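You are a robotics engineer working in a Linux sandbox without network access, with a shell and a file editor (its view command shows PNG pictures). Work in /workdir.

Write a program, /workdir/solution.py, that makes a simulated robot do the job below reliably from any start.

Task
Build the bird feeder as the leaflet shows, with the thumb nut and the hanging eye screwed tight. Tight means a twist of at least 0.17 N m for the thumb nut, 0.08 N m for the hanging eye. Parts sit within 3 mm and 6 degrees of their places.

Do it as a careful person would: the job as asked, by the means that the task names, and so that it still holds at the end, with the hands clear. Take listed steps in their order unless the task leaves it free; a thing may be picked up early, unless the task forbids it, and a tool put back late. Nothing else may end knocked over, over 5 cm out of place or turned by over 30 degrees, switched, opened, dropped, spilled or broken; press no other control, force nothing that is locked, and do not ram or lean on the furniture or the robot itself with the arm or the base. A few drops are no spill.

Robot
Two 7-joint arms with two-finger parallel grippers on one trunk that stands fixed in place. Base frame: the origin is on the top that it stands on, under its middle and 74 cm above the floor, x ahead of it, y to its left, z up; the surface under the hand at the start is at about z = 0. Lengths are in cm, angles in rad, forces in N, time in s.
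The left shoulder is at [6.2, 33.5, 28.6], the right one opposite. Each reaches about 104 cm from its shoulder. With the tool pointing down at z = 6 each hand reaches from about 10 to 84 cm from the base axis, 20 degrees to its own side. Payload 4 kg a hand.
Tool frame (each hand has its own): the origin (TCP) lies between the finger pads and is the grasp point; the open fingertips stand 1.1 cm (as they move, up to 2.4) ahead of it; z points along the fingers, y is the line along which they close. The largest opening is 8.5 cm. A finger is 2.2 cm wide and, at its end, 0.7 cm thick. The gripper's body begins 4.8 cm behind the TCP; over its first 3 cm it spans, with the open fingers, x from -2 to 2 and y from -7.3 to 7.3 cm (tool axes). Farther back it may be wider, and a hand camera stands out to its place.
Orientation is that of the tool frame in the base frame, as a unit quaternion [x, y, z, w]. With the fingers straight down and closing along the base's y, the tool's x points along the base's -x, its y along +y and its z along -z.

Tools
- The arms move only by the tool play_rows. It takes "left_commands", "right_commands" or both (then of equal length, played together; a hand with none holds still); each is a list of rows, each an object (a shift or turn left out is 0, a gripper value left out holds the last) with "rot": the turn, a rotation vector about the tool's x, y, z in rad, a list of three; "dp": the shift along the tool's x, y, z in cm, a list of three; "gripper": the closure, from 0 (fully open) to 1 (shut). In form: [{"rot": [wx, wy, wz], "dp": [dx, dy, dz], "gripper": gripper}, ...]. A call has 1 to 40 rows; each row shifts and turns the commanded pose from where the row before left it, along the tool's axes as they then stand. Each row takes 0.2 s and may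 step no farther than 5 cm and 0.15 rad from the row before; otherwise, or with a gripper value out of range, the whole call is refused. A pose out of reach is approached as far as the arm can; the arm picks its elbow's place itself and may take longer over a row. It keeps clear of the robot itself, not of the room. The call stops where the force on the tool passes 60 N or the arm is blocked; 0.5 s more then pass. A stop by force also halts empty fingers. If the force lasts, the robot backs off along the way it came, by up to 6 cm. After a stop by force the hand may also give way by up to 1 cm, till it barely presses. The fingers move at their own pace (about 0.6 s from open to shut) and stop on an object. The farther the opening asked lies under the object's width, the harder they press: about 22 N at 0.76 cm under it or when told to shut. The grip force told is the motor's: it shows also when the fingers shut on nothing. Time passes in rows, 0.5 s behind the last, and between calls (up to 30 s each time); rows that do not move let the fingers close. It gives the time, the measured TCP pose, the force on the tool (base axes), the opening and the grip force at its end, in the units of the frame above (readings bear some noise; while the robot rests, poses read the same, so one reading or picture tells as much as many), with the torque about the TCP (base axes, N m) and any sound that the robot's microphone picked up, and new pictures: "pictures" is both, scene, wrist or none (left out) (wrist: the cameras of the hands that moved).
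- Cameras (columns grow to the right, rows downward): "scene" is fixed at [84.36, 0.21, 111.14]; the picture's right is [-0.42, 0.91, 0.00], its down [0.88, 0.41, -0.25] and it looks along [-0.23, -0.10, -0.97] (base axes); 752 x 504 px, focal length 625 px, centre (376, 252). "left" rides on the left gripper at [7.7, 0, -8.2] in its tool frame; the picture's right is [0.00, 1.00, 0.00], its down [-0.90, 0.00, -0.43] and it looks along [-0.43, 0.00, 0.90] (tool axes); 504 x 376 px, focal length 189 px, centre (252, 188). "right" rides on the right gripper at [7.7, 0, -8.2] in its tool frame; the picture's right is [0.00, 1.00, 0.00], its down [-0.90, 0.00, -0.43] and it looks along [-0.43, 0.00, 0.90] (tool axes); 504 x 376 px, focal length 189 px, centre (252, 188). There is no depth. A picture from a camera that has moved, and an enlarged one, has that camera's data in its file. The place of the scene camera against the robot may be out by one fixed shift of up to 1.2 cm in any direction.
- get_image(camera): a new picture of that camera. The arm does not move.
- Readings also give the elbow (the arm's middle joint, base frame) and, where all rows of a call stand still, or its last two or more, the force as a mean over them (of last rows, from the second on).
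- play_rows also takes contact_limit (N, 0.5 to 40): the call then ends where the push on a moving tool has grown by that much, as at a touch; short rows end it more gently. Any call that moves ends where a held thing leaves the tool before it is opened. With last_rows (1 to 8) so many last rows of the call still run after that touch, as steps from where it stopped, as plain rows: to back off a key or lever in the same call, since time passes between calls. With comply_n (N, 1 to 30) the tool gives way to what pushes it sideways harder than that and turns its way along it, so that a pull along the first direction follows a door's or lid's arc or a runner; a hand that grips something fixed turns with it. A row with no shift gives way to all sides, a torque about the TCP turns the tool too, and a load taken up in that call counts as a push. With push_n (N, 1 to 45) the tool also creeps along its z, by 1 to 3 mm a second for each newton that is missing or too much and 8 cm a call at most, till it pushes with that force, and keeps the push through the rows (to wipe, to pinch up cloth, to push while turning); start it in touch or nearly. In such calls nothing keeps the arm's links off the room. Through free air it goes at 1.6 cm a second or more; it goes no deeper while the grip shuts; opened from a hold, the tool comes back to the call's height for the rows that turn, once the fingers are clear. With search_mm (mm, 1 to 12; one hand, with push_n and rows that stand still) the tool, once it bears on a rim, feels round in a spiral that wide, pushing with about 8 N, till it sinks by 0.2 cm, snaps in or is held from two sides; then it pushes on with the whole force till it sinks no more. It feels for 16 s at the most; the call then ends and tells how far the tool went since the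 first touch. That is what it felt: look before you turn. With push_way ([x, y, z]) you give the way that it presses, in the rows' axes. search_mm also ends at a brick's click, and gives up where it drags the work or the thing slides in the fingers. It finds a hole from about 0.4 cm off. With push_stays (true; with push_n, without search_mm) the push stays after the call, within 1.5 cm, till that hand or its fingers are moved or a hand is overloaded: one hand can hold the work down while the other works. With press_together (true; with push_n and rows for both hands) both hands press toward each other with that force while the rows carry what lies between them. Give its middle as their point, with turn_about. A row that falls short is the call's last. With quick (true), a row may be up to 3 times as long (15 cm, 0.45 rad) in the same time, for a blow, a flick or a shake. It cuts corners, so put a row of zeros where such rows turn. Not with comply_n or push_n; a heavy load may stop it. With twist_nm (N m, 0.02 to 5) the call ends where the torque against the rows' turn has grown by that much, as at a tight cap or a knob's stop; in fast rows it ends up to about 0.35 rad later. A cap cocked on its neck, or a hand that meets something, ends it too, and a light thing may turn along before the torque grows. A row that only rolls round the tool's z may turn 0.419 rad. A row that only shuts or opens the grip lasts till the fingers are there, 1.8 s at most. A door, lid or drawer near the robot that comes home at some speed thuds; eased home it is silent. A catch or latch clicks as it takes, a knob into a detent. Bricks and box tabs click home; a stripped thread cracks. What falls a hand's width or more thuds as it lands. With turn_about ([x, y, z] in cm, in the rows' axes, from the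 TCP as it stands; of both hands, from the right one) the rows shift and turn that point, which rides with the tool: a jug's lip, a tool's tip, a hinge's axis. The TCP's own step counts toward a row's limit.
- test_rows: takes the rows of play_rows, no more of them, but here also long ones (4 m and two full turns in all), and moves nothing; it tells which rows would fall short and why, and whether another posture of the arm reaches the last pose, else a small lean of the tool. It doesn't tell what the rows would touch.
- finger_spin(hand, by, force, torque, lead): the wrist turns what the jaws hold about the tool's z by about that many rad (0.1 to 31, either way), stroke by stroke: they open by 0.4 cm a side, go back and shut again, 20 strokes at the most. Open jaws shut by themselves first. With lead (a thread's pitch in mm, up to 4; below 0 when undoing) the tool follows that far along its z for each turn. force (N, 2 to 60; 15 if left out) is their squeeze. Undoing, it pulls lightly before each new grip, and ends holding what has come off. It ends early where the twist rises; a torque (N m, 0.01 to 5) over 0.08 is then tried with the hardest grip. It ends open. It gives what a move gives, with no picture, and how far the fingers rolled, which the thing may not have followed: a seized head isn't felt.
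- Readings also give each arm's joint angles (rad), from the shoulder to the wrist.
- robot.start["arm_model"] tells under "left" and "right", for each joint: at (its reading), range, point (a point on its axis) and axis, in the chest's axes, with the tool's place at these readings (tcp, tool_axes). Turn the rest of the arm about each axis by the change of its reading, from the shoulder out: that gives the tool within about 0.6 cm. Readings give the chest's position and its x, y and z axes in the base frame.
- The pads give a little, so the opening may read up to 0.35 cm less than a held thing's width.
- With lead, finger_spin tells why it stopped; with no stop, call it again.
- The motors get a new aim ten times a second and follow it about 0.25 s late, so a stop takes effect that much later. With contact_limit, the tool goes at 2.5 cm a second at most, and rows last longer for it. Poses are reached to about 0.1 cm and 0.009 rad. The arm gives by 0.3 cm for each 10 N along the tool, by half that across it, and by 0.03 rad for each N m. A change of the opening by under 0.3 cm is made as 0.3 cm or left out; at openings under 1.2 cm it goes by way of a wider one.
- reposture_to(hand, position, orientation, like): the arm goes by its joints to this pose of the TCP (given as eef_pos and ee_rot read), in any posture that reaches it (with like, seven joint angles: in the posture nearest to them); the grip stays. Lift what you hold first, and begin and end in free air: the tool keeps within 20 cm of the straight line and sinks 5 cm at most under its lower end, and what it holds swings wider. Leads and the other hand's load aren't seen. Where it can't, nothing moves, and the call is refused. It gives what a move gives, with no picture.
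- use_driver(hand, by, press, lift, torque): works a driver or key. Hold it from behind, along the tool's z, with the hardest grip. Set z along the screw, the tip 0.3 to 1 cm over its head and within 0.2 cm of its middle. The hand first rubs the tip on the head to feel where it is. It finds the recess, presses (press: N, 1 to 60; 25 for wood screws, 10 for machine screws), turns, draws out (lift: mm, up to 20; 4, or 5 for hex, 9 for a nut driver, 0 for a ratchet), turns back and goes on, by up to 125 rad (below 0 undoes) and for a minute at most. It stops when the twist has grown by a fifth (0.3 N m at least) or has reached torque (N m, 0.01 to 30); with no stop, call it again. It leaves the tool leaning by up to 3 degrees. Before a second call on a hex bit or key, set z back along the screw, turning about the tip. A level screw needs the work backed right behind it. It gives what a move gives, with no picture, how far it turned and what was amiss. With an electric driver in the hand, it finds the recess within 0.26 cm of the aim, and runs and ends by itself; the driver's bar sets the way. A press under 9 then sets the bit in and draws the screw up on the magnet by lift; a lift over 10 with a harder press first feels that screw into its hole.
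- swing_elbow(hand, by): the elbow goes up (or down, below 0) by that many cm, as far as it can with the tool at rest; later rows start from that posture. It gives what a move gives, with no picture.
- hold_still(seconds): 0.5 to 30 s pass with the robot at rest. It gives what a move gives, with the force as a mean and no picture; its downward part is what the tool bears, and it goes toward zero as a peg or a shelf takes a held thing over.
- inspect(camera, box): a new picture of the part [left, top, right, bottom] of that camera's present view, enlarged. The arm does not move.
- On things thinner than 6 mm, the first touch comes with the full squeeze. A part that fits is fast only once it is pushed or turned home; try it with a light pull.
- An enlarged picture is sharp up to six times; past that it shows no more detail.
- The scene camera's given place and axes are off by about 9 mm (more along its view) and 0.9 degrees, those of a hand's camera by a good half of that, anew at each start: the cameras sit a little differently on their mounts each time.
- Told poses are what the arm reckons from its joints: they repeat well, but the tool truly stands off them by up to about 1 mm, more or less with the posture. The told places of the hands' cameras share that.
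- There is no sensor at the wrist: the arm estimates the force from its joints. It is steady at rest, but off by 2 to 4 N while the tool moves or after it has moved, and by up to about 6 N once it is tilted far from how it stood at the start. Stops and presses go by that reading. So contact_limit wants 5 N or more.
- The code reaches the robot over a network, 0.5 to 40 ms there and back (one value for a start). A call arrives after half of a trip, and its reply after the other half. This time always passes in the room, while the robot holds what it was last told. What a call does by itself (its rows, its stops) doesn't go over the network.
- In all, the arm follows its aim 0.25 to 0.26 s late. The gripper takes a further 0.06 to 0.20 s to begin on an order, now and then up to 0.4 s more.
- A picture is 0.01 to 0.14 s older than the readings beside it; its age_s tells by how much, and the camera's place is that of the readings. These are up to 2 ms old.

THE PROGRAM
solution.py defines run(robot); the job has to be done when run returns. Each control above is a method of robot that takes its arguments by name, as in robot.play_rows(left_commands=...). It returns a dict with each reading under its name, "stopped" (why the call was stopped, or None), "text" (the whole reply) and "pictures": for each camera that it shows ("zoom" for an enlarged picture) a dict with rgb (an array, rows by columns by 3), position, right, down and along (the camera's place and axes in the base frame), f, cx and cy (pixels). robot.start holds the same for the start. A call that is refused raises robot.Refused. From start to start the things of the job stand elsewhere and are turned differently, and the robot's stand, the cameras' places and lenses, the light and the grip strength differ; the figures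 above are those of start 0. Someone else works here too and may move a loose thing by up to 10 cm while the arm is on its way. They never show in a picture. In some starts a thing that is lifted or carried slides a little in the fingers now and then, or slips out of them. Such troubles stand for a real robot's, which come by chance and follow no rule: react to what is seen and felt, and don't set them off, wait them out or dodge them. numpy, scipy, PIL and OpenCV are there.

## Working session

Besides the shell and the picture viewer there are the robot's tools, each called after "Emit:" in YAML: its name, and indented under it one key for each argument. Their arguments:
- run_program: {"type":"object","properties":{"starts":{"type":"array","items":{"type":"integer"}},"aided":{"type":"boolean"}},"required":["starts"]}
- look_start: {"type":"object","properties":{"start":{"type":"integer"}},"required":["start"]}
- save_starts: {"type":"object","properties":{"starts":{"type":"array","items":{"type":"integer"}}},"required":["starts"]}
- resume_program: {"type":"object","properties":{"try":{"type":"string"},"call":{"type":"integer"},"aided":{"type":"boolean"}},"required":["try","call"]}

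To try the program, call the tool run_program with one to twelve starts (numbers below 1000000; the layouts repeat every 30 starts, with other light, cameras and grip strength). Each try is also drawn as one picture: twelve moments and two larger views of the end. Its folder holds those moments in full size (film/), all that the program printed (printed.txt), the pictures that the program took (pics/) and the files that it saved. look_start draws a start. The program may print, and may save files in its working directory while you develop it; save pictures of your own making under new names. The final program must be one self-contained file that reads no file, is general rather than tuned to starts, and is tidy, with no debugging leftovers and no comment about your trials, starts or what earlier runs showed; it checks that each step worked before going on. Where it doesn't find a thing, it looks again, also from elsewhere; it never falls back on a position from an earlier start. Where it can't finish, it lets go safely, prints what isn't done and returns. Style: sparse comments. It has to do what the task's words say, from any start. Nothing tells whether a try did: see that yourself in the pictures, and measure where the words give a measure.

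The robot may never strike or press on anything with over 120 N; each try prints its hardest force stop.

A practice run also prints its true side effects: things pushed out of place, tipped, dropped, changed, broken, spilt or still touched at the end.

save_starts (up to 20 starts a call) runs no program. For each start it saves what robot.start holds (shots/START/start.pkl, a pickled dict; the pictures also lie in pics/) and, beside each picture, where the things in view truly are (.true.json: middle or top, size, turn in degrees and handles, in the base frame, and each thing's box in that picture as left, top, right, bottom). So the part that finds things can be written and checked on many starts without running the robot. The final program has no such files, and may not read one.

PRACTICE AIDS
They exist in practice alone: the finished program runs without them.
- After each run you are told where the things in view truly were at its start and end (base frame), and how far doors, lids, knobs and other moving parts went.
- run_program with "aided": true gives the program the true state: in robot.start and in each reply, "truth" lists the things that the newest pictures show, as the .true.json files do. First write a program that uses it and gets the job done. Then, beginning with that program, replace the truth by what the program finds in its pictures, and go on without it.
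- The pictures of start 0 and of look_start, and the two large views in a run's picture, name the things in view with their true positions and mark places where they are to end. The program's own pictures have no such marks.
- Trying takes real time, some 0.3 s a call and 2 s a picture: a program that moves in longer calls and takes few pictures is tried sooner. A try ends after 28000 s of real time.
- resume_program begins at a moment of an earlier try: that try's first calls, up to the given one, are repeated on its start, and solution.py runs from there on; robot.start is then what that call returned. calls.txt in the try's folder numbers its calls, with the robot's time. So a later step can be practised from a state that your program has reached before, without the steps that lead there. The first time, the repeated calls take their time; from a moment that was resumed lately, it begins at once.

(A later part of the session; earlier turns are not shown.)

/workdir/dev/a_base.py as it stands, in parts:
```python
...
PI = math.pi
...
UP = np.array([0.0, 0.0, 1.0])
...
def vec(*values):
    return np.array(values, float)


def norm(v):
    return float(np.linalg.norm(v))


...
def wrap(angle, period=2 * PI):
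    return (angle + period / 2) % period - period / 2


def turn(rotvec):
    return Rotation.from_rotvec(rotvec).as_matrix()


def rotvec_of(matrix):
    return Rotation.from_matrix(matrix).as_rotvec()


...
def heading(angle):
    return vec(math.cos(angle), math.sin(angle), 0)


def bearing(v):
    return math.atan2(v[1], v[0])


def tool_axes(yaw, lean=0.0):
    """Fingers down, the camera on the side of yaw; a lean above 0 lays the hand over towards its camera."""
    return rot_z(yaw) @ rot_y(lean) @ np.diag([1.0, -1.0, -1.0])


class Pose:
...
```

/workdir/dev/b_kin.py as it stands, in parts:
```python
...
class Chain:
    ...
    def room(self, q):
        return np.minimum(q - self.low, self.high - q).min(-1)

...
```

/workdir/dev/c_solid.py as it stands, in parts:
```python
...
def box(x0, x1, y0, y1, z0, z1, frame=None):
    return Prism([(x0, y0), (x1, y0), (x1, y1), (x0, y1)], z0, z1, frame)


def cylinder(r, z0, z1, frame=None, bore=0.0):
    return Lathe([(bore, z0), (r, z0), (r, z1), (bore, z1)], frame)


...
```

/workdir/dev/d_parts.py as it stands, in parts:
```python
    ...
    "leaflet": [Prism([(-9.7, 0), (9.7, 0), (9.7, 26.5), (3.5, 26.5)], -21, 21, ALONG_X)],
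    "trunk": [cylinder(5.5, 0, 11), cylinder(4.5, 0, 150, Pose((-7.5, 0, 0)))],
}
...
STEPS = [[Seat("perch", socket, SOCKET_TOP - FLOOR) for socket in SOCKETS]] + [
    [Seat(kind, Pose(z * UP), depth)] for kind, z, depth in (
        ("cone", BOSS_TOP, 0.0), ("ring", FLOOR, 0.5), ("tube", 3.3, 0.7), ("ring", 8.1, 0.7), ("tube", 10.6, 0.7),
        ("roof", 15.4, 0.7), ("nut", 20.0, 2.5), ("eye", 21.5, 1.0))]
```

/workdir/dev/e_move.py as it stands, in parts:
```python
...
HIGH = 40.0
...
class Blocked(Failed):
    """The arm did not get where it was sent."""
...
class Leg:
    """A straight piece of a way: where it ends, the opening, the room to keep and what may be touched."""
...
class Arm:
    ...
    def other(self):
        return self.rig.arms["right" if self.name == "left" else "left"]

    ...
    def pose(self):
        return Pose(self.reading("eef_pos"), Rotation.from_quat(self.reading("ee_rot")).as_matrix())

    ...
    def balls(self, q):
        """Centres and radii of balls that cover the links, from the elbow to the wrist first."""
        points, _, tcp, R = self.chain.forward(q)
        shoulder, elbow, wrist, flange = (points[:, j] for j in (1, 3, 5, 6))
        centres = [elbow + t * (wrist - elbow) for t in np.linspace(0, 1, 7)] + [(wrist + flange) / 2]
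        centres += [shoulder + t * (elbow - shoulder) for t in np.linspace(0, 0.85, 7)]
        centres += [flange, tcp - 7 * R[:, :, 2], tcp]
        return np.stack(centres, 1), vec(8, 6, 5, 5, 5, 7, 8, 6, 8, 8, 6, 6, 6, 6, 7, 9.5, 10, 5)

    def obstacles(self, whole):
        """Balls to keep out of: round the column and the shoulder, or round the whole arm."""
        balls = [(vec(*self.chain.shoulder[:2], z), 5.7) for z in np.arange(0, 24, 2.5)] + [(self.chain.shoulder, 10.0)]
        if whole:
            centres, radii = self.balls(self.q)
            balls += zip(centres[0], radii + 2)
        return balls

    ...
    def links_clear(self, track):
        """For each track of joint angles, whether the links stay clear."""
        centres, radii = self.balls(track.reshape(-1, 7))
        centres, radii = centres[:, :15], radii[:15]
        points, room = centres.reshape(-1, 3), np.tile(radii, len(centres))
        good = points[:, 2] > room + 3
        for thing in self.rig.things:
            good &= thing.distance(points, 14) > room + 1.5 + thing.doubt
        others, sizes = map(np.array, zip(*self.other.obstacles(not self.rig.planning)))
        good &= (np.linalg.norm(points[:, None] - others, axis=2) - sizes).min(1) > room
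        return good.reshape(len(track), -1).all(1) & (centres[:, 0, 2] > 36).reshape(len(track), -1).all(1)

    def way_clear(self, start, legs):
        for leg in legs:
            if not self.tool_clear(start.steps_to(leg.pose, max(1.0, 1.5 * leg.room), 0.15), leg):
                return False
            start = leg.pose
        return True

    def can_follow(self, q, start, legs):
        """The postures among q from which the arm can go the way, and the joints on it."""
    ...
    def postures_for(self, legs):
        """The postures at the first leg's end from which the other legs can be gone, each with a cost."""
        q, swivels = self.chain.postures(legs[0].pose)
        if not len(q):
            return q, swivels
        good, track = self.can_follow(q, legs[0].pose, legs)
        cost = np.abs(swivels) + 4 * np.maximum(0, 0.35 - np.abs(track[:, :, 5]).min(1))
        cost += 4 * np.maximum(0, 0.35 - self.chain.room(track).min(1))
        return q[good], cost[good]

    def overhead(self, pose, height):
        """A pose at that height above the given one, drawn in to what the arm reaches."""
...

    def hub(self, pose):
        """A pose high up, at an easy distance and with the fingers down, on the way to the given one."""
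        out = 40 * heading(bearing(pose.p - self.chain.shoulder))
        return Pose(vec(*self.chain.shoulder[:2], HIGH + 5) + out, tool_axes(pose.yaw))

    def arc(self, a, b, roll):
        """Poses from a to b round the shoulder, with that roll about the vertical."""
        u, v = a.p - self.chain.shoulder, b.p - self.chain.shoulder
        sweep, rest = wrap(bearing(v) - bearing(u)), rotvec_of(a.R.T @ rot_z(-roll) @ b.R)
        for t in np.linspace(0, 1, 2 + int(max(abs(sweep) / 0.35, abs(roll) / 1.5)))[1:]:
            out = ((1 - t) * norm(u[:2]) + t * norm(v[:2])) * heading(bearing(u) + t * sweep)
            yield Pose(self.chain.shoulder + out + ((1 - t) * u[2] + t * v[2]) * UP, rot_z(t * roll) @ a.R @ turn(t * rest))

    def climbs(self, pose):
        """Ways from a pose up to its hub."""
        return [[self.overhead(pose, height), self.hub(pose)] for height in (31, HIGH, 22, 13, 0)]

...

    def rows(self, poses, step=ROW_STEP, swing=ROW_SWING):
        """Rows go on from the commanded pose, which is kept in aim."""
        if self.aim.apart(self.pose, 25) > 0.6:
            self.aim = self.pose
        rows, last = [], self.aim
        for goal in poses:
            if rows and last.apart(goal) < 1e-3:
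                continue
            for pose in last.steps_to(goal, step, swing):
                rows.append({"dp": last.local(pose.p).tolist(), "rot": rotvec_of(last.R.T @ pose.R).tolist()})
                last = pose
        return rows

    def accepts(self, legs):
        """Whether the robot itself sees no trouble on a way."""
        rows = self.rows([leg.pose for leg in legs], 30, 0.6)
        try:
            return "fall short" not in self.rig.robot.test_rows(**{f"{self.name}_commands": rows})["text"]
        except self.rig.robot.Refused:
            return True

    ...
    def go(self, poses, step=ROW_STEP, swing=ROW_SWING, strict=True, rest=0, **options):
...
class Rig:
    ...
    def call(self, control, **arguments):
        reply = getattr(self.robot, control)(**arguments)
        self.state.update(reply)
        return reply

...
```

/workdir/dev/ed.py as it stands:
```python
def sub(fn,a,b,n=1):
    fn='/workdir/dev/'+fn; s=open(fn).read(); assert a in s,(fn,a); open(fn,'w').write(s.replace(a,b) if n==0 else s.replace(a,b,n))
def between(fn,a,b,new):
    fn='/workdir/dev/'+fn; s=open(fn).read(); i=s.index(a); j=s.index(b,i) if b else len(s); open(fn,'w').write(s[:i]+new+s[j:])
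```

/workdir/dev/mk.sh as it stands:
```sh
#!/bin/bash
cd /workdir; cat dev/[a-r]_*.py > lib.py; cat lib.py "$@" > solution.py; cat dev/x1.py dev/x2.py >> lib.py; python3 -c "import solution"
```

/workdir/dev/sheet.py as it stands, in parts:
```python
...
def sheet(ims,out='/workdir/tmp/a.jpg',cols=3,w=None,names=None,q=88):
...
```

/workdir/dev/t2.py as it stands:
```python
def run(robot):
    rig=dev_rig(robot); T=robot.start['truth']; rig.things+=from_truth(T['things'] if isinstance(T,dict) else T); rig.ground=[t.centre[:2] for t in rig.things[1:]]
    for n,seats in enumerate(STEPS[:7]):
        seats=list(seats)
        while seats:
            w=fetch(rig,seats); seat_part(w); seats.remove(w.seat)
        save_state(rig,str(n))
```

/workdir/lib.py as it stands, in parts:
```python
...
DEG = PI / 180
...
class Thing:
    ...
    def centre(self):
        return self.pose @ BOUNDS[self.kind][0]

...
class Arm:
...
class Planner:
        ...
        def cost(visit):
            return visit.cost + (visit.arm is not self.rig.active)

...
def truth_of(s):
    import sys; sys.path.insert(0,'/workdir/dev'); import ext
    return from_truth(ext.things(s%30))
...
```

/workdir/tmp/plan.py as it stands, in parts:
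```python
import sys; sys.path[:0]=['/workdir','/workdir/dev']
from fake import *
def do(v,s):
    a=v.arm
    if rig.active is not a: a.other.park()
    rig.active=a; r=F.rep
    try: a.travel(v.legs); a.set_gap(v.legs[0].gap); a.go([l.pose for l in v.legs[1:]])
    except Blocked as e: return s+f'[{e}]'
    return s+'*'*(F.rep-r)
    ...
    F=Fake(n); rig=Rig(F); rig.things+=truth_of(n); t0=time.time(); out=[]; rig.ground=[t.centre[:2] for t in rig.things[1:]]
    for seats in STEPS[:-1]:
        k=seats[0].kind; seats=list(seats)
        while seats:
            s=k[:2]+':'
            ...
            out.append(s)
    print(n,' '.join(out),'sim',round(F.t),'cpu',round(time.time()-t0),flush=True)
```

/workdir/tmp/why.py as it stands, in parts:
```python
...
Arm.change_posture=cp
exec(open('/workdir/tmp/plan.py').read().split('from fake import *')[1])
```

```bash
cd /workdir/dev; cat > /tmp/e.py <<'EOF'
from ed import *
between('e_move.py','    def hub(self, pose):','    def arc(self','''    def hub(self, place, yaw):
        """A pose high up, at an easy distance and with the fingers down, on the way to a place."""
        out = 40 * heading(bearing(place - self.chain.shoulder))
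        return Pose(vec(*self.chain.shoulder[:2], HIGH + 5) + out, tool_axes(yaw))

''')
between('e_move.py','    def climbs(self, pose):','    def rows(self, poses','''    def climbs(self, pose, q):
        """Ways from a pose up to a hub, grown by trial; each with the postures that arrive there."""
        random, tree = np.random.default_rng(0), [([Leg(pose)], q)]
        for attempt in range(150):
            way, q = tree[-1 if attempt % 2 == 0 else random.integers(len(tree))]
            last, spread = way[-1].pose, min(attempt / 12, 1)
            hub = self.hub(last.p, last.yaw + spread * random.uniform(-1.5, 1.5))
            part = spread * random.uniform(0, 0.5, 2)
            step = Pose(last.p + (7 * UP if last.p[2] < HIGH else 0) + part[0] * (hub.p - last.p) + spread * random.normal(0, 4, 3),
                        last.R @ turn(part[1] * rotvec_of(last.R.T @ hub.R)))
            for target in (step, hub):
                leg = Leg(target, self.gap, min(2.0, 0.3 + 0.08 * norm(way[-1].pose.p - pose.p)), self.load)
                good, track = self.can_follow(q, way[-1].pose, [leg])
                if not good.any() or not self.way_clear(way[-1].pose, [leg]):
                    break
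                way, q = way + [leg], track[good, -1]
                if target is hub:
                    yield way, q
                else:
                    tree.append((way, q))

    def crossings(self, up, down):
        """Ways that go up one list of legs, across with any roll, and down the other."""
        a, b = up[-1].pose, down[-1].pose
        back = [replace(leg, pose=before.pose) for leg, before in zip(down[:0:-1], down[-2::-1])]
        for roll in sorted(wrap(b.yaw - a.yaw) + vec(0, -2 * PI, 2 * PI), key=abs):
            if abs(roll) < 7.5:
                yield up[1:] + [Leg(pose, self.gap, 2.5, self.load) for pose in self.arc(a, b, roll)] + back, back

    def try_way(self, way, legs):
        """Goes a way if it is free and ends in a posture from which the legs can be gone."""
        good, track = self.can_follow(self.q, self.pose, way)
        if not (good[0] and self.can_follow(track[:, -1], legs[0].pose, legs)[0][0] and self.way_clear(self.pose, way)):
            return False
        return self.accepts(way + legs[1:]) and self.go([leg.pose for leg in way])

    def travel(self, legs):
        """Goes to the first leg's end, in a posture from which the other legs can be gone."""
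        start, goal = self.pose, legs[0].pose
        postures, costs = self.postures_for(legs)
        if not len(postures):
            raise Blocked("no posture reaches the place")
        if norm(goal.p - start.p) < 15 and self.try_way([Leg(goal, self.gap, min(legs[0].room, 0.8), self.load)], legs):
            return
        for height in sorted({max(h, min(start.p[2], goal.p[2])) for h in (13, 22, 31, HIGH)}):
            up, down = ([Leg(pose), Leg(self.overhead(pose, height), self.gap, 0.5, self.load)] for pose in (start, goal))
            if any(self.try_way(way, legs) for way, _ in self.crossings(up, down)):
                return
        up, _ = next(self.climbs(start, self.q), (None, None))
        downs = list(itertools.islice(self.climbs(goal, postures[np.argsort(costs)]), 4)) if up else []
        if any(self.try_way(way, legs) for down, _ in downs for way, _ in self.crossings(up, down)):
            return
        for down, above in downs:
            back = next(self.crossings(up, down))[1]
            for q in above[self.can_follow(above, down[-1].pose, back + legs[1:])[0]][:3]:
                if len(up) > 1:
                    self.go([leg.pose for leg in up[1:]])
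                    up = up[-1:]
                if self.change_posture(q, down[-1].pose) and self.try_way(back, legs):
                    return
        raise Blocked("no free way to the place")

    def change_posture(self, q, pose):
        """Goes by the joints, which heeds no loose things: from hub to hub only."""
        try:
            self.rig.call("reposture_to", hand=self.name, position=pose.p.tolist(),
                          orientation=Rotation.from_matrix(pose.R).as_quat().tolist(), like=q.tolist())
        except self.rig.robot.Refused:
            return False
        self.aim = pose
        return norm(self.pose.p - pose.p) < 1

''')
sub('e_move.py','''        cost += 4 * np.maximum(0, 0.35 - self.chain.room(track).min(1))
''','''        cost += 4 * np.maximum(0, 0.35 - self.chain.room(track).min(1)) + 0.8 * (np.abs(q[:, 4]) > 2)
''')
EOF
python3 - < /tmp/e.py; ./mk.sh; cd ..
python3 - <<'EOF'
s=open('tmp/plan.py').read()
s=s.replace("return s+f'[{e}]'","raise Stop(s+f'[{e} {v.thing.kind} {v.legs[0].pose.p.round()}]')").replace("def do(v,s):","class Stop(Exception): pass\ndef do(v,s):")
a,b=s.split("    for seats in STEPS[:-1]:\n"); body,end=b.rsplit("    print(n,",1)
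s=a+"    try:\n      for seats in STEPS[:-1]:\n"+body+"    except Stop as e: out.append(str(e))\n    print(n,"+end
open('tmp/plan.py','w').write(s)
EOF
cat > tmp/all.sh <<'EOF'
#!/bin/bash
cd /workdir; export OMP_NUM_THREADS=1
timeout 560 python3 $1 $(seq 0 2 29) > tmp/p0.txt 2>&1 &
timeout 560 python3 $1 $(seq 1 2 29) > tmp/p1.txt 2>&1; wait; cat tmp/p0.txt tmp/p1.txt | sort -s -n -k1,1 | cut -c1-${2:-220}
EOF
chmod +x tmp/all.sh; tmp/all.sh tmp/plan.py
```

```text
0 pe:r> pe:r> pe:r> pe:r> co:r> ri:r> tu:r> ri:r> tu:r> ro:r> nu:r> sim 152 cpu 20
1 pe:r*> pe:r> pe:r> pe:l> co:l> ri:l> tu:l> ri:l>* tu:l> ro:r> nu:r> sim 215 cpu 27
2 pe:r> pe:r> pe:r> pe:r> co:r> ri:r>[no free way to the place ring [52.  0. 33.]] sim 83 cpu 16
3 pe:r> pe:r> pe:r> pe:r> co:r> ri:r> tu:r> ri:r> tu:r> ro:r> nu:r> sim 144 cpu 20
4 pe:l> pe:l> pe:l> pe:l> co:l> ri:l> tu:l> ri:l> tu:l> ro:l> nu:l> sim 147 cpu 22
5 pe:r> pe:r> pe:r> pe:r^r> co:r> ri:r> tu:r> ri:r> tu:r> ro:r> nu:l> sim 183 cpu 23
6 pe:l> pe:l> pe:r> pe:r> co:r> ri:r> tu:r> ri:r[no free way to the place ring [57.  7. 11.]] sim 113 cpu 18
7 pe:r> pe:r> pe:r> pe:FAIL[ 63. -30.   1.] co:r> ri:r> tu:r> ri:r> tu:r> ro:r> nu:r> sim 171 cpu 23
8 pe:r> pe:r> pe:r> pe:r^r> co:r> ri:r> tu:r> ri:r> tu:r> ro:r> nu:r> sim 185 cpu 26
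9 pe:l> pe:l> pe:l> pe:l> co:l> ri:l> tu:l> ri:l> tu:l> ro:r> nu:l^l> sim 182 cpu 32
10 pe:r*> pe:r> pe:r> pe:l> co:l> ri:l> tu:l> ri:l> tu:l> ro:r*> nu:r*> sim 213 cpu 27
11 pe:l> pe:l> pe:l> pe:l> co:l> ri:l> tu:l> ri:l> tu:l> ro:r> nu:r> sim 155 cpu 25
12 pe:l> pe:l> pe:r> pe:r^r> co:r> ri:r> tu:r> ri:r> tu:r> ro:r> nu:r> sim 187 cpu 24
13 pe:r> pe:r> pe:r> pe:r> co:r> ri:r> tu:r> ri:r> tu:r[no free way to the place tube [ 31. -18.  11.]] sim 116 cpu 20
14 pe:r> pe:r> pe:r> pe:r^l> co:l> ri:l> tu:l> ri:l> tu:l> ro:r> nu:l> sim 218 cpu 26
15 pe:r*>* pe:r>* pe:r> pe:l> co:l> ri:l> tu:l> ri:l> tu:l> ro:r*^*r>* nu:r> sim 262 cpu 38
16 pe:r> pe:r> pe:l> pe:l> co:l> ri:l> tu:l> ri:r*> tu:r> ro:l> nu:r^r> sim 213 cpu 28
17 pe:l*> pe:l> pe:l> pe:l^l> co:l> ri:l> tu:l> ri:l> tu:l> ro:r*>* nu:l^l> sim 225 cpu 33
18 pe:r> pe:r> pe:FAIL[ 48. -13.   4.] pe:FAIL[ 52. -23.   4.] co:FAIL[64. 52.  1.] ri:r> tu:r*> ri:FAIL[31. 57.  2.] tu:r> ro:FAIL[ 38. -18.   3.] nu:FAIL[60. 34.  1.] sim 99 cpu 35
19 pe:r> pe:r> pe:r> pe:r> co:r> ri:r> tu:r> ri:r> tu:r> ro:r> nu:r> sim 157 cpu 24
20 pe:r*>* pe:r*> pe:r>* pe:l> co:l> ri:l> tu:l> ri:l> tu:l> ro:r> nu:r> sim 202 cpu 25
21 pe:r*>* pe:r>[no free way to the place perch [33. -7. 13.]] sim 46 cpu 9
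22 pe:r> pe:r*> pe:r> pe:r[no posture reaches the place perch [38. -1. 13.]] sim 50 cpu 7
23 pe:r> pe:r*> pe:r> pe:r*^*l> co:l> ri:l> tu:l> ri:l> tu:l> ro:r*>* nu:r> sim 235 cpu 29
24 pe:r> pe:r> pe:r> pe:r> co:r> ri:r> tu:r> ri:r> tu:r> ro:r*> nu:r> sim 150 cpu 19
25 pe:l> pe:l> pe:l> pe:r> co:r> ri:r> tu:r> ri:r> tu:r> ro:l> nu:r[no free way to the place nut [ 1. 19. 10.]] sim 149 cpu 23
26 pe:r> pe:l*> pe:r^l*>* pe:FAIL[68.  7.  4.] co:l> ri:l> tu:l> ri:l> tu:l> ro:l*>* nu:l> sim 237 cpu 27
27 pe:r> pe:r> pe:r> pe:l> co:l> ri:l> tu:l> ri:l> tu:l> ro:r> nu:r> sim 164 cpu 22
28 pe:r> pe:r> pe:r> pe:l> co:l> ri:l> tu:l> ri:l> tu:l> ro:r>* nu:r> sim 172 cpu 22
29 pe:l> pe:l> pe:l> pe:FAIL[48. 39.  4.] co:r> ri:r*>* tu:r[no free way to the place tube [-3. 24. 11.]] sim 108 cpu 20
```

```bash
cd /workdir; cat > tmp/why.py <<'EOF'
import sys; sys.path[:0]=['/workdir','/workdir/dev']
import lib
from fake import *
np.set_printoptions(precision=2,suppress=True,linewidth=200)
old=Arm.travel
def cp(s,legs):
    try: return old(s,legs)
    except Blocked:
        if legs[0].pose.p[2]>41: print('park fail'); raise
        g=legs[0].pose; postures,c=s.postures_for(legs)
        print('BLOCKED',s.name,'from',s.pose.p,'lean',round(math.acos(-s.pose.R[2,2])/DEG),s.q[0],'to',g.p,'lean',round(math.acos(-g.R[2,2])/DEG),'zdir',g.R[:,2],len(postures),postures[np.argsort(c)][:1],'other',s.other.pose.p)
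        if len(postures):
          print('  up',len(list(s.climbs(s.pose,s.q))))
          ds=list(s.climbs(g,postures)); print('  down',len(ds))
          for d,q in ds[:4]:
            back=[replace(leg, pose=before.pose) for leg, before in zip(d[:0:-1], d[-2::-1])]
            print('   ',len(d),len(q),s.can_follow(q,d[-1].pose,back+legs[1:])[0].sum(),s.way_clear(d[-1].pose,back),q[0])
        sys.exit()
Arm.travel=cp
exec(open('/workdir/tmp/plan.py').read().split('from fake import *')[1])
EOF
export OMP_NUM_THREADS=1; (for n in 2 6 13 21; do python3 tmp/why.py $n | sed "s/^/$n /"; done > tmp/p0.txt) & for n in 22 25 29; do python3 tmp/why.py $n| sed "s/^/$n /"; done; wait; cat tmp/p0.txt; python3 - <<'EOF'
import sys; sys.path[:0]=['/workdir','/workdir/dev']
from lib import *
for n in (18,21,22,25,29): print(n,[(t.kind,*t.centre[:2].round().astype(int).tolist()) for t in truth_of(n)])
EOF
```

```text
22 park fail
22 park fail
22 park fail
22 park fail
22 park fail
22 park fail
22 park fail
22 park fail
22 park fail
22 park fail
22 park fail
22 park fail
22 BLOCKED right from [ 49.69 -15.62  11.18] lean 22 [ 0.42  0.49  0.27  2.06 -0.92  0.47 -1.62] to [38.12 -0.9  13.06] lean 14 zdir [ 0.09 -0.23 -0.97] 0 [] other [53.94  6.55 33.31]
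25 BLOCKED right from [ 22.34 -65.07  42.  ] lean 0 [ 0.    0.3   1.54  1.41 -0.31  1.72 -2.18] to [ 1.1  19.08 10.04] lean 20 zdir [ 0.34  0.01 -0.94] 8 [[ 1.41  0.97 -0.88  1.45  1.03  1.37  0.66]] other [22.34 65.09 42.  ]
25   up 94
25   down 0
29 BLOCKED right from [26.07 21.63  9.65] lean 36 [ 0.87  0.85 -0.05  1.49 -0.77  0.92 -1.12] to [-2.95 23.71 11.37] lean 43 zdir [ 0.57  0.37 -0.73] 8 [[-0.81 -0.87 -2.68  1.55  0.59  0.77  1.25]] other [22.34 65.08 42.  ]
29   up 98
29   down 0
2 BLOCKED right from [23.57 19.92 10.99] lean 36 [ 0.63  0.87 -0.5   1.52  2.79 -0.82  1.77] to [52.43  0.28 33.49] lean 36 zdir [ 0.47 -0.35 -0.81] 20 [[0.94 0.59 0.   1.14 0.63 1.45 1.46]] other [22.33 65.07 42.  ]
2   up 0
2   down 114
2     3 13 13 True [ 0.55  0.22 -0.1   1.15  0.02  1.77  1.86]
2     4 13 13 True [ 0.54  0.22 -0.11  1.14  0.02  1.77  1.91]
2     5 11 11 True [ 0.57  0.22 -0.07  1.15  0.02  1.77  1.63]
2     5 11 9 True [ 0.54  0.22 -0.11  1.14  0.02  1.77  1.8 ]
6 BLOCKED right from [ 52.25 -14.23  12.06] lean 43 [-0.43  0.96 -0.72  1.54  2.95 -0.97  1.9 ] to [56.94  7.15 10.99] lean 36 zdir [-0.18  0.56 -0.81] 19 [[ 0.38  0.96 -0.    1.18 -0.72  1.09 -1.26]] other [22.35 65.07 42.  ]
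6   up 0
6   down 129
6     3 12 12 True [ 0.81  0.22  0.2   1.15 -0.04  1.77 -1.88]
6     4 12 12 True [ 0.79  0.22  0.18  1.15 -0.04  1.77 -1.83]
6     5 13 13 True [ 0.82  0.22  0.21  1.15 -0.05  1.77 -2.11]
6     5 12 12 True [ 0.8   0.22  0.19  1.15 -0.04  1.77 -1.94]
13 BLOCKED right from [46.76 -8.89 16.95] lean 36 [-0.26  0.57 -0.58  1.92  2.61 -0.63  1.74] to [ 31.24 -17.66  11.44] lean 36 zdir [-0.56 -0.18 -0.81] 19 [[ 0.46  0.71  0.    1.74 -0.09  1.32 -0.09]] other [22.34 65.07 42.  ]
13   up 0
13   down 101
13     3 13 13 True [ 0.54  0.22 -0.    1.15  0.    1.77 -0.23]
13     4 13 13 True [ 0.53  0.22 -0.01  1.15  0.    1.77 -0.17]
13     5 6 6 True [ 0.57  0.22  0.04  1.15 -0.01  1.77 -0.46]
13     5 6 6 True [ 0.55  0.22  0.    1.15 -0.    1.77 -0.29]
21 park fail
21 park fail
21 park fail
21 park fail
21 park fail
21 park fail
21 park fail
21 park fail
21 park fail
21 park fail
21 park fail
21 park fail
21 BLOCKED right from [ 23.2  -36.54  11.75] lean 32 [-0.25  0.47  0.16  2.2  -0.16  1.04 -0.  ] to [33.37 -6.59 12.55] lean 32 zdir [ 0.42 -0.32 -0.85] 4 [[1.19 0.53 0.   2.01 0.71 0.9  0.77]] other [45.26 -8.58 28.82]
21   up 103
21   down 0
18 [('base', 55, 20), ('perch', 35, -1), ('perch', 48, -13), ('perch', 55, -7), ('perch', 52, -23), ('cone', 64, 52), ('ring', 43, 42), ('tube', 38, 29), ('ring', 31, 57), ('tube', 55, 42), ('roof', 38, -18), ('nut', 60, 34), ('eye', 61, -12), ('leaflet', 19, 4), ('holder', 47, 3)]
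21 [('base', 39, -11), ('perch', 18, -30), ('perch', 37, -26), ('perch', 31, -35), ('perch', 23, -36), ('cone', 83, -6), ('ring', 57, -30), ('tube', 63, -4), ('ring', 62, -20), ('tube', 73, -30), ('roof', 10, -12), ('nut', 68, -22), ('eye', 40, -34), ('holder', 25, -16), ('leaflet', 20, 17)]
22 [('base', 55, -9), ('perch', 67, -34), ('perch', 38, -1), ('perch', 41, -28), ('perch', 21, -32), ('cone', 65, -26), ('ring', 54, -29), ('tube', 75, -34), ('ring', 74, -18), ('tube', 74, -8), ('roof', 20, -8), ('nut', 65, 7), ('eye', 57, -21), ('holder', 39, -8), ('leaflet', 24, 17)]
25 [('base', 39, 28), ('perch', 36, -1), ('perch', 59, 33), ('perch', 49, 13), ('perch', 54, 24), ('cone', 16, 30), ('ring', 35, 12), ('tube', 25, -1), ('ring', 15, 12), ('tube', 12, 22), ('roof', 81, 20), ('nut', 2, 19), ('eye', 65, 5), ('leaflet', 50, -23), ('holder', 56, 19)]
29 [('base', 23, 24), ('perch', 48, 39), ('perch', 28, 59), ('perch', 20, 46), ('perch', 23, 58), ('cone', 16, 39), ('ring', 6, 17), ('tube', -2, 24), ('ring', -11, 13), ('tube', 11, 7), ('roof', 59, 51), ('nut', 10, 46), ('eye', 40, 66), ('holder', 35, 43), ('leaflet', 58, 17)]
```

```bash
cd /workdir/dev; cat > /tmp/e.py <<'EOF'
from ed import *
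sub('d_parts.py','cylinder(4.5, 0, 150, Pose((-7.5, 0, 0)))]','cylinder(4.5, 0, 150, Pose((-7.5, 0, 0))), box(-70, -7.5, -1, 1, 0, 150)]')
sub('e_move.py','centres += [shoulder + t * (elbow - shoulder) for t in np.linspace(0, 0.85, 7)]','centres += [shoulder + t * (elbow - shoulder) for t in np.linspace(0.3, 0.85, 5)]')
sub('e_move.py','vec(8, 6, 5, 5, 5, 7, 8, 6, 8, 8, 6, 6, 6, 6, 7, 9.5, 10, 5)','vec(8, 6, 5, 5, 5, 7, 8, 6, 6, 6, 6, 6, 7, 9.5, 10, 5)')
sub('e_move.py','centres[:, :15], radii[:15]','centres[:, :13], radii[:13]')
sub('e_move.py','''for z in np.arange(0, 24, 2.5)] + [(self.chain.shoulder, 10.0)]''','''for z in np.arange(0, 24, 2.5)]
        balls += [(self.chain.shoulder, 10.0), (self.chain.shoulder + 6 * UP, 9.0)]''')
sub('e_move.py','''        cost = np.abs(swivels) + 4 * np.maximum(0, 0.35 - np.abs(track[:, :, 5]).min(1))
        cost += 4 * np.maximum(0, 0.35 - self.chain.room(track).min(1)) + 0.8 * (np.abs(q[:, 4]) > 2)
        return q[good], cost[good]
''','''        return q[good], (np.abs(swivels) + self.strain(track))[good]

    def strain(self, track):
        """How near tracks come to a joint's end or to a stretched or twisted wrist."""
        tight = np.maximum(0, 0.35 - np.abs(track[:, :, 5]).min(1)) + np.maximum(0, 0.35 - self.chain.room(track).min(1))
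        return 4 * tight + 1.5 * np.maximum(0, np.abs(track[:, :, 4]).max(1) - 1.8)
''')
sub('e_move.py','''        out = 40 * heading(bearing(place - self.chain.shoulder))
''','''        out = 40 * heading(self.side * np.clip(self.side * bearing(place - self.chain.shoulder), -0.8, 2.2))
''')
sub('e_move.py','''            part = spread * random.uniform(0, 0.5, 2)
            step = Pose(last.p + (7 * UP if last.p[2] < HIGH else 0) + part[0] * (hub.p - last.p) + spread * random.normal(0, 4, 3),
                        last.R @ turn(part[1] * rotvec_of(last.R.T @ hub.R)))
''','''            shift, swing, rise = spread * random.uniform(0, 1, 3)
            step = Pose(last.p + 8 * (1 - rise) * UP + 0.4 * shift * (hub.p - last.p) + spread * random.normal(0, 4, 3),
                        last.R @ turn(0.5 * swing * rotvec_of(last.R.T @ hub.R) + spread * random.normal(0, 0.12, 3)))
            if attempt > 60 and attempt % 3 == 0:
                hub = Pose(hub.p, step.R)
''')
sub('e_move.py','''    def try_way(self, way, legs):''','''    def try_way(self, way, legs, strain=math.inf):''')
sub('e_move.py','''        if not (good[0] and self.can_follow(track[:, -1], legs[0].pose, legs)[0][0] and self.way_clear(self.pose, way)):
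            return False
''','''        if good[0]:
            good, track = self.can_follow(track[:, -1], legs[0].pose, legs)
        if not good[0] or self.strain(track)[0] > strain or not self.way_clear(self.pose, way):
            return False
''')
sub('e_move.py','self.try_way(way, legs) for way, _ in self.crossings(up, down)):\n                return\n        up','self.try_way(way, legs, costs.min() + 0.6) for way, _ in self.crossings(up, down)):\n                return\n        up')
EOF
python3 - < /tmp/e.py; ./mk.sh; cd ..; tmp/all.sh tmp/plan.py
```

```text
0 pe:r> pe:r> pe:r> pe:r> co:r> ri:r> tu:r> ri:r> tu:r> ro:r> nu:r> sim 153 cpu 21
1 pe:r*> pe:r*> pe:r> pe:r> co:r> ri:r> tu:r> ri:r> tu:r> ro:r> nu:r> sim 192 cpu 24
2 pe:r*> pe:r> pe:r> pe:r> co:r> ri:r> tu:r> ri:r> tu:r> ro:r*^r> nu:r> sim 188 cpu 15
3 pe:r> pe:r> pe:r> pe:r> co:r> ri:r> tu:r> ri:r>* tu:r> ro:r> nu:r> sim 154 cpu 12
4 pe:l> pe:l> pe:l> pe:l> co:l> ri:l> tu:l> ri:l> tu:l> ro:l> nu:l> sim 149 cpu 12
5 pe:r> pe:r> pe:r> pe:r^r> co:r> ri:r> tu:r> ri:r> tu:r> ro:r> nu:l> sim 183 cpu 12
6 pe:l> pe:l> pe:r> pe:r> co:r> ri:r> tu:r> ri:r> tu:r> ro:r> nu:r> sim 165 cpu 13
7 pe:r> pe:r> pe:r> pe:FAIL[ 63. -30.   1.] co:r> ri:r> tu:r> ri:r> tu:r> ro:r> nu:r> sim 171 cpu 14
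8 pe:r> pe:r> pe:r> pe:r^r> co:r> ri:r> tu:r> ri:r> tu:r> ro:r> nu:r> sim 185 cpu 19
9 pe:r> pe:r> pe:l> pe:r> co:r> ri:r>* tu:r> ri:r> tu:r> ro:r> nu:r*^r> sim 213 cpu 23
10 pe:r> pe:r> pe:r> pe:r> co:r> ri:r> tu:r> ri:r> tu:r> ro:r> nu:r> sim 166 cpu 16
11 pe:r> pe:r> pe:r> pe:r> co:r> ri:r> tu:r> ri:r> tu:r> ro:r> nu:r*> sim 172 cpu 18
12 pe:l> pe:l> pe:r> pe:r^r> co:r> ri:r> tu:r> ri:r> tu:r> ro:r> nu:r> sim 187 cpu 18
13 pe:r> pe:r> pe:r> pe:r> co:r> ri:r> tu:r> ri:r> tu:r> ro:r> nu:r> sim 167 cpu 17
14 pe:l> pe:r> pe:r> pe:r^r>* co:r> ri:r> tu:r> ri:r> tu:r> ro:r> nu:r> sim 203 cpu 19
15 pe:r> pe:r> pe:r> pe:l> co:l> ri:l> tu:l> ri:l> tu:l> ro:r> nu:r> sim 189 cpu 19
16 pe:r> pe:r> pe:l> pe:l> co:l> ri:l> tu:l> ri:r*> tu:r> ro:l> nu:r^r> sim 213 cpu 21
17 pe:r*> pe:r> pe:r> pe:l>* co:l> ri:l> tu:l> ri:l> tu:l> ro:r> nu:r> sim 183 cpu 19
18 pe:r> pe:r> pe:l> pe:l> co:l> ri:l> tu:l> ri:l> tu:l> ro:l> nu:l> sim 161 cpu 14
19 pe:r> pe:r> pe:r> pe:r> co:r> ri:r> tu:r> ri:r> tu:r> ro:r> nu:r> sim 157 cpu 18
20 pe:r> pe:r> pe:r> pe:l> co:l> ri:l> tu:l> ri:l> tu:l> ro:r> nu:r> sim 184 cpu 17
21 pe:r> pe:r> pe:r> pe:l[no free way to the place perch [ 18. -30.  12.]] sim 121 cpu 9
22 pe:l> pe:l*> pe:l> pe:r> co:r> ri:r> tu:r> ri:r> tu:r> ro:r> nu:r> sim 180 cpu 19
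23 pe:r> pe:r> pe:r> pe:r^*l> co:l> ri:l> tu:l> ri:l> tu:l> ro:r> nu:r> sim 203 cpu 22
24 pe:r> pe:r> pe:r> pe:r> co:r> ri:r> tu:r> ri:r> tu:r> ro:r> nu:r> sim 141 cpu 16
25 pe:l> pe:l> pe:l> pe:r> co:r> ri:r> tu:r> ri:r> tu:r> ro:l> nu:r*^l> sim 195 cpu 21
26 pe:l> pe:l> pe:l> pe:l> co:l> ri:l> tu:l> ri:l> tu:l> ro:l> nu:l> sim 193 cpu 15
27 pe:r> pe:r> pe:r> pe:l> co:l> ri:l> tu:l> ri:l> tu:l> ro:r> nu:r> sim 163 cpu 15
28 pe:r> pe:r> pe:r> pe:l> co:l> ri:l> tu:l> ri:l> tu:l> ro:r>* nu:r> sim 172 cpu 16
29 pe:l> pe:l> pe:l> pe:FAIL[48. 39.  4.] co:r> ri:r*> tu:r> ri:r> tu:r> ro:l> nu:l^l> sim 180 cpu 25
```

```bash
cd /workdir; dev/mk.sh dev/x1.py dev/x2.py dev/t2.py
```

```text
(no output)
```

Emit:
run_program:
  starts: [3]
  aided: true

```text
start 3: the program crashed; ended at 88 s after 45 calls; force stops 0; side effects: feeder perch3 is still touched; picture: runs/017_start3/film.png
truly, at the start (base frame, cm): feeder base middle [47.3, -4.4, 11.3], turned -56.0 degrees; perch middle [67.9, -10.3, 2.3], turned -130.0 degrees; perch middle [73.2, -40.8, 2.3], turned -137.0 degrees; perch middle [66.6, -29.7, 2.3], turned 136.0 degrees; perch middle [56.3, -25.9, 2.3], turned -73.0 degrees; seed cone middle [59.3, 8.1, 1.4], turned 108.0 degrees; port ring middle [44.9, 22.6, 1.6], turned 94.0 degrees; seed tube middle [22.1, -11.4, 2.8], turned -65.0 degrees; port ring middle [41.3, -23.6, 1.6], turned 92.0 degrees; seed tube middle [23.2, -0.3, 2.8], turned -78.0 degrees; feeder roof middle [84.4, -28.3, 2.3], turned 34.0 degrees; thumb nut middle [44.4, 11.1, 0.8], turned -175.0 degrees; hanging eye middle [57.4, -13.6, 0.8], turned 165.0 degrees; leaflet middle [57.2, -50.0, 13.3], turned 134.0 degrees; perch holder middle [65.2, -20.2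, 1.1], turned 136.0 degrees
truly, at the end (base frame, cm): feeder base middle [47.3, -4.4, 11.3], turned -56.0 degrees; perch middle [67.9, -10.3, 2.3], turned -130.0 degrees; perch middle [73.2, -40.8, 2.3], turned -137.0 degrees; perch middle [66.6, -29.7, 2.3], turned 136.0 degrees; perch middle [53.6, -5.7, 3.7], turned -101.0 degrees; seed cone middle [59.3, 8.1, 1.4], turned 108.0 degrees; port ring middle [44.9, 22.6, 1.6], turned 94.0 degrees; seed tube middle [22.1, -11.4, 2.8], turned -65.0 degrees; port ring middle [41.3, -23.6, 1.6], turned 92.0 degrees; seed tube middle [23.2, -0.3, 2.8], turned -78.0 degrees; feeder roof middle [84.4, -28.3, 2.3], turned 34.0 degrees; thumb nut middle [44.4, 11.1, 0.8], turned -175.0 degrees; hanging eye middle [57.4, -13.6, 0.8], turned 165.0 degrees; perch holder middle [65.2, -20.2, 1.1], turned 136.0 degrees; leaflet middle [57.2, -50.0, 13.3], turned 134.0 degrees
   reposture 26.6
cal right 0.36 [-0.463 -0.371 -0.453] [ 0.046 -0.157  0.165] [47.211 -4.382  0.   ] yaw -55.91 tilt [0. 0.] [174.01305 174.70511 169.0412 ]
perch right [ 56. -26.   4.]
   reposture 57.6
   loose perch 0.94 [ 0.    0.   -0.08]
   loose perch 0.95 [-0.01 -0.01 -0.09]
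   gap 4.97
   closed 0.94 [0.02 0.03 0.09] seeming [-0.02  0.22  0.  ] [ 3.2  0.2 -0.3]
   hold 0.84 [0.04 0.02 0.01] [0.1 0.9 0.2]
   base 0.77 [-0.03   0.026 -0.03 ] [ 0.0006 -0.0001]
   hold 0.77 [ 0.12 -0.03 -0.06] [0.3 1.6 0.1]
   base 0.74 [-0.042  0.026 -0.058] [ 0.0015 -0.0005]
   stopped: stopped in row 6 (right hand): the force on the tool changed by as much as was asked; the commanded pose now lies on the row's line, as far along as the tool got
   lower [ 0.04 -0.06  1.37] F[ 0.4 -1.6  0.4] M[0.19 0.23 0.22]
   stopped: stopped in row 3 (right hand): it sank and bears again, or is held from two sides; the commanded pose is now the measured one
   searched [ 0.43 -0.2   0.35] F[ 1.  -0.3  2.5] M[0.07 0.1  0.19]
Traceback (most recent call last):
  File "solution.py", line 1605, in run
    w=fetch(rig,seats); seat_part(w); seats.remove(w.seat)
                        ~~~~~~~~~^^^
  File "solution.py", line 1515, in seat_part
    enter(arm, place)
    ~~~~~^^^^^^^^^^^^
  File "solution.py", line 1464, in enter
    raise Failed(f"the {arm.held.kind} does not go in")
<run_path>.Failed: the perch does not go in
```

```bash
cd /workdir; cat runs/017_start3/calls.txt | tr '\n' ';'; ls runs/017_start3/pics | tr '\n' ' '; cat dev/sheet.py
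```

```text
1 1.4 s test_rows;2 5.9 s play_rows;3 8.9 s play_rows;4 26.6 s reposture_to;5 26.6 s test_rows;6 28.3 s play_rows;7 28.3 s get_image;8 29.1 s play_rows;9 29.1 s inspect;10 29.1 s inspect;11 33.1 s play_rows;12 33.2 s inspect;13 33.2 s inspect;14 37.2 s play_rows;15 37.3 s inspect;16 37.3 s inspect;17 40.4 s play_rows;18 40.4 s inspect;19 40.4 s inspect;20 43.2 s play_rows;21 43.2 s inspect;22 43.3 s inspect;23 46.0 s play_rows;24 57.6 s reposture_to;25 57.6 s test_rows;26 59.9 s play_rows;27 61.0 s play_rows;28 61.0 s inspect;29 62.1 s play_rows;30 64.6 s play_rows;31 64.6 s inspect;32 66.2 s play_rows;33 66.2 s inspect;34 68.2 s play_rows;35 68.2 s inspect;36 68.8 s test_rows;37 70.9 s play_rows;38 70.9 s inspect;39 71.0 s inspect;40 72.7 s play_rows;41 72.7 s inspect;42 73.0 s inspect;43 74.9 s play_rows;44 76.5 s play_rows;45 87.8 s play_rows;000_left.json 000_left.png 000_right.json 000_right.png 000_scene.json 000_scene.png 009_right.json 009_right.png 011_zoom.json 011_zoom.png 012_zoom.json 012_zoom.png 015_zoom.json 015_zoom.png 016_zoom.json 016_zoom.png 018_zoom.json 018_zoom.png 019_zoom.json 019_zoom.png 022_zoom.json 022_zoom.png 023_zoom.json 023_zoom.png 025_zoom.json 025_zoom.png 026_zoom.json 026_zoom.png 034_zoom.json 034_zoom.png 038_zoom.json 038_zoom.png 040_zoom.json 040_zoom.png 042_zoom.json 042_zoom.png 046_zoom.json 046_zoom.png 047_zoom.json 047_zoom.png 049_zoom.json 049_zoom.png 050_zoom.json 050_zoom.png import cv2,numpy as np
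def sheet(ims,out='/workdir/tmp/a.jpg',cols=3,w=None,names=None,q=88):
    ims=[i.copy() for i in ims]
    if w: ims=[cv2.resize(i,(w,round(i.shape[0]*w/i.shape[1])),interpolation=cv2.INTER_AREA) for i in ims]
    H=max(i.shape[0] for i in ims); W=max(i.shape[1] for i in ims)
    ims=[cv2.copyMakeBorder(i,0,H-i.shape[0],0,W-i.shape[1],0) for i in ims]
    for i,n in zip(ims,names or []): cv2.putText(i,str(n),(4,16),0,.5,(0,0,255),1,16)
    while len(ims)%cols: ims.append(0*ims[0])
    cv2.imwrite(out,np.vstack([np.hstack(ims[i:i+cols]) for i in range(0,len(ims),cols)]),[1,q])
```

```bash
cd /workdir; cat > tmp/v.py <<'EOF'
import sys,glob; sys.path.insert(0,'/workdir/dev')
from sheet import *
run=sorted(glob.glob(f'/workdir/runs/{sys.argv[1]}_*'))[0]; cols=int(sys.argv[2]); w=int(sys.argv[3])
fs=[]
for k in sys.argv[4:]: fs+=sorted(glob.glob(f'{run}/pics/{int(k):03d}_*.png') if k.isdigit() else glob.glob(f'{run}/{k}'))
sheet([(255*(cv2.imread(f)/255.)**.75).astype(np.uint8) for f in fs],cols=cols,w=w,names=[f.split('/')[-1][:-4] for f in fs])
EOF
python3 tmp/v.py 017 3 504 40 42 46 47 49 50
```

```text
(no output)
```

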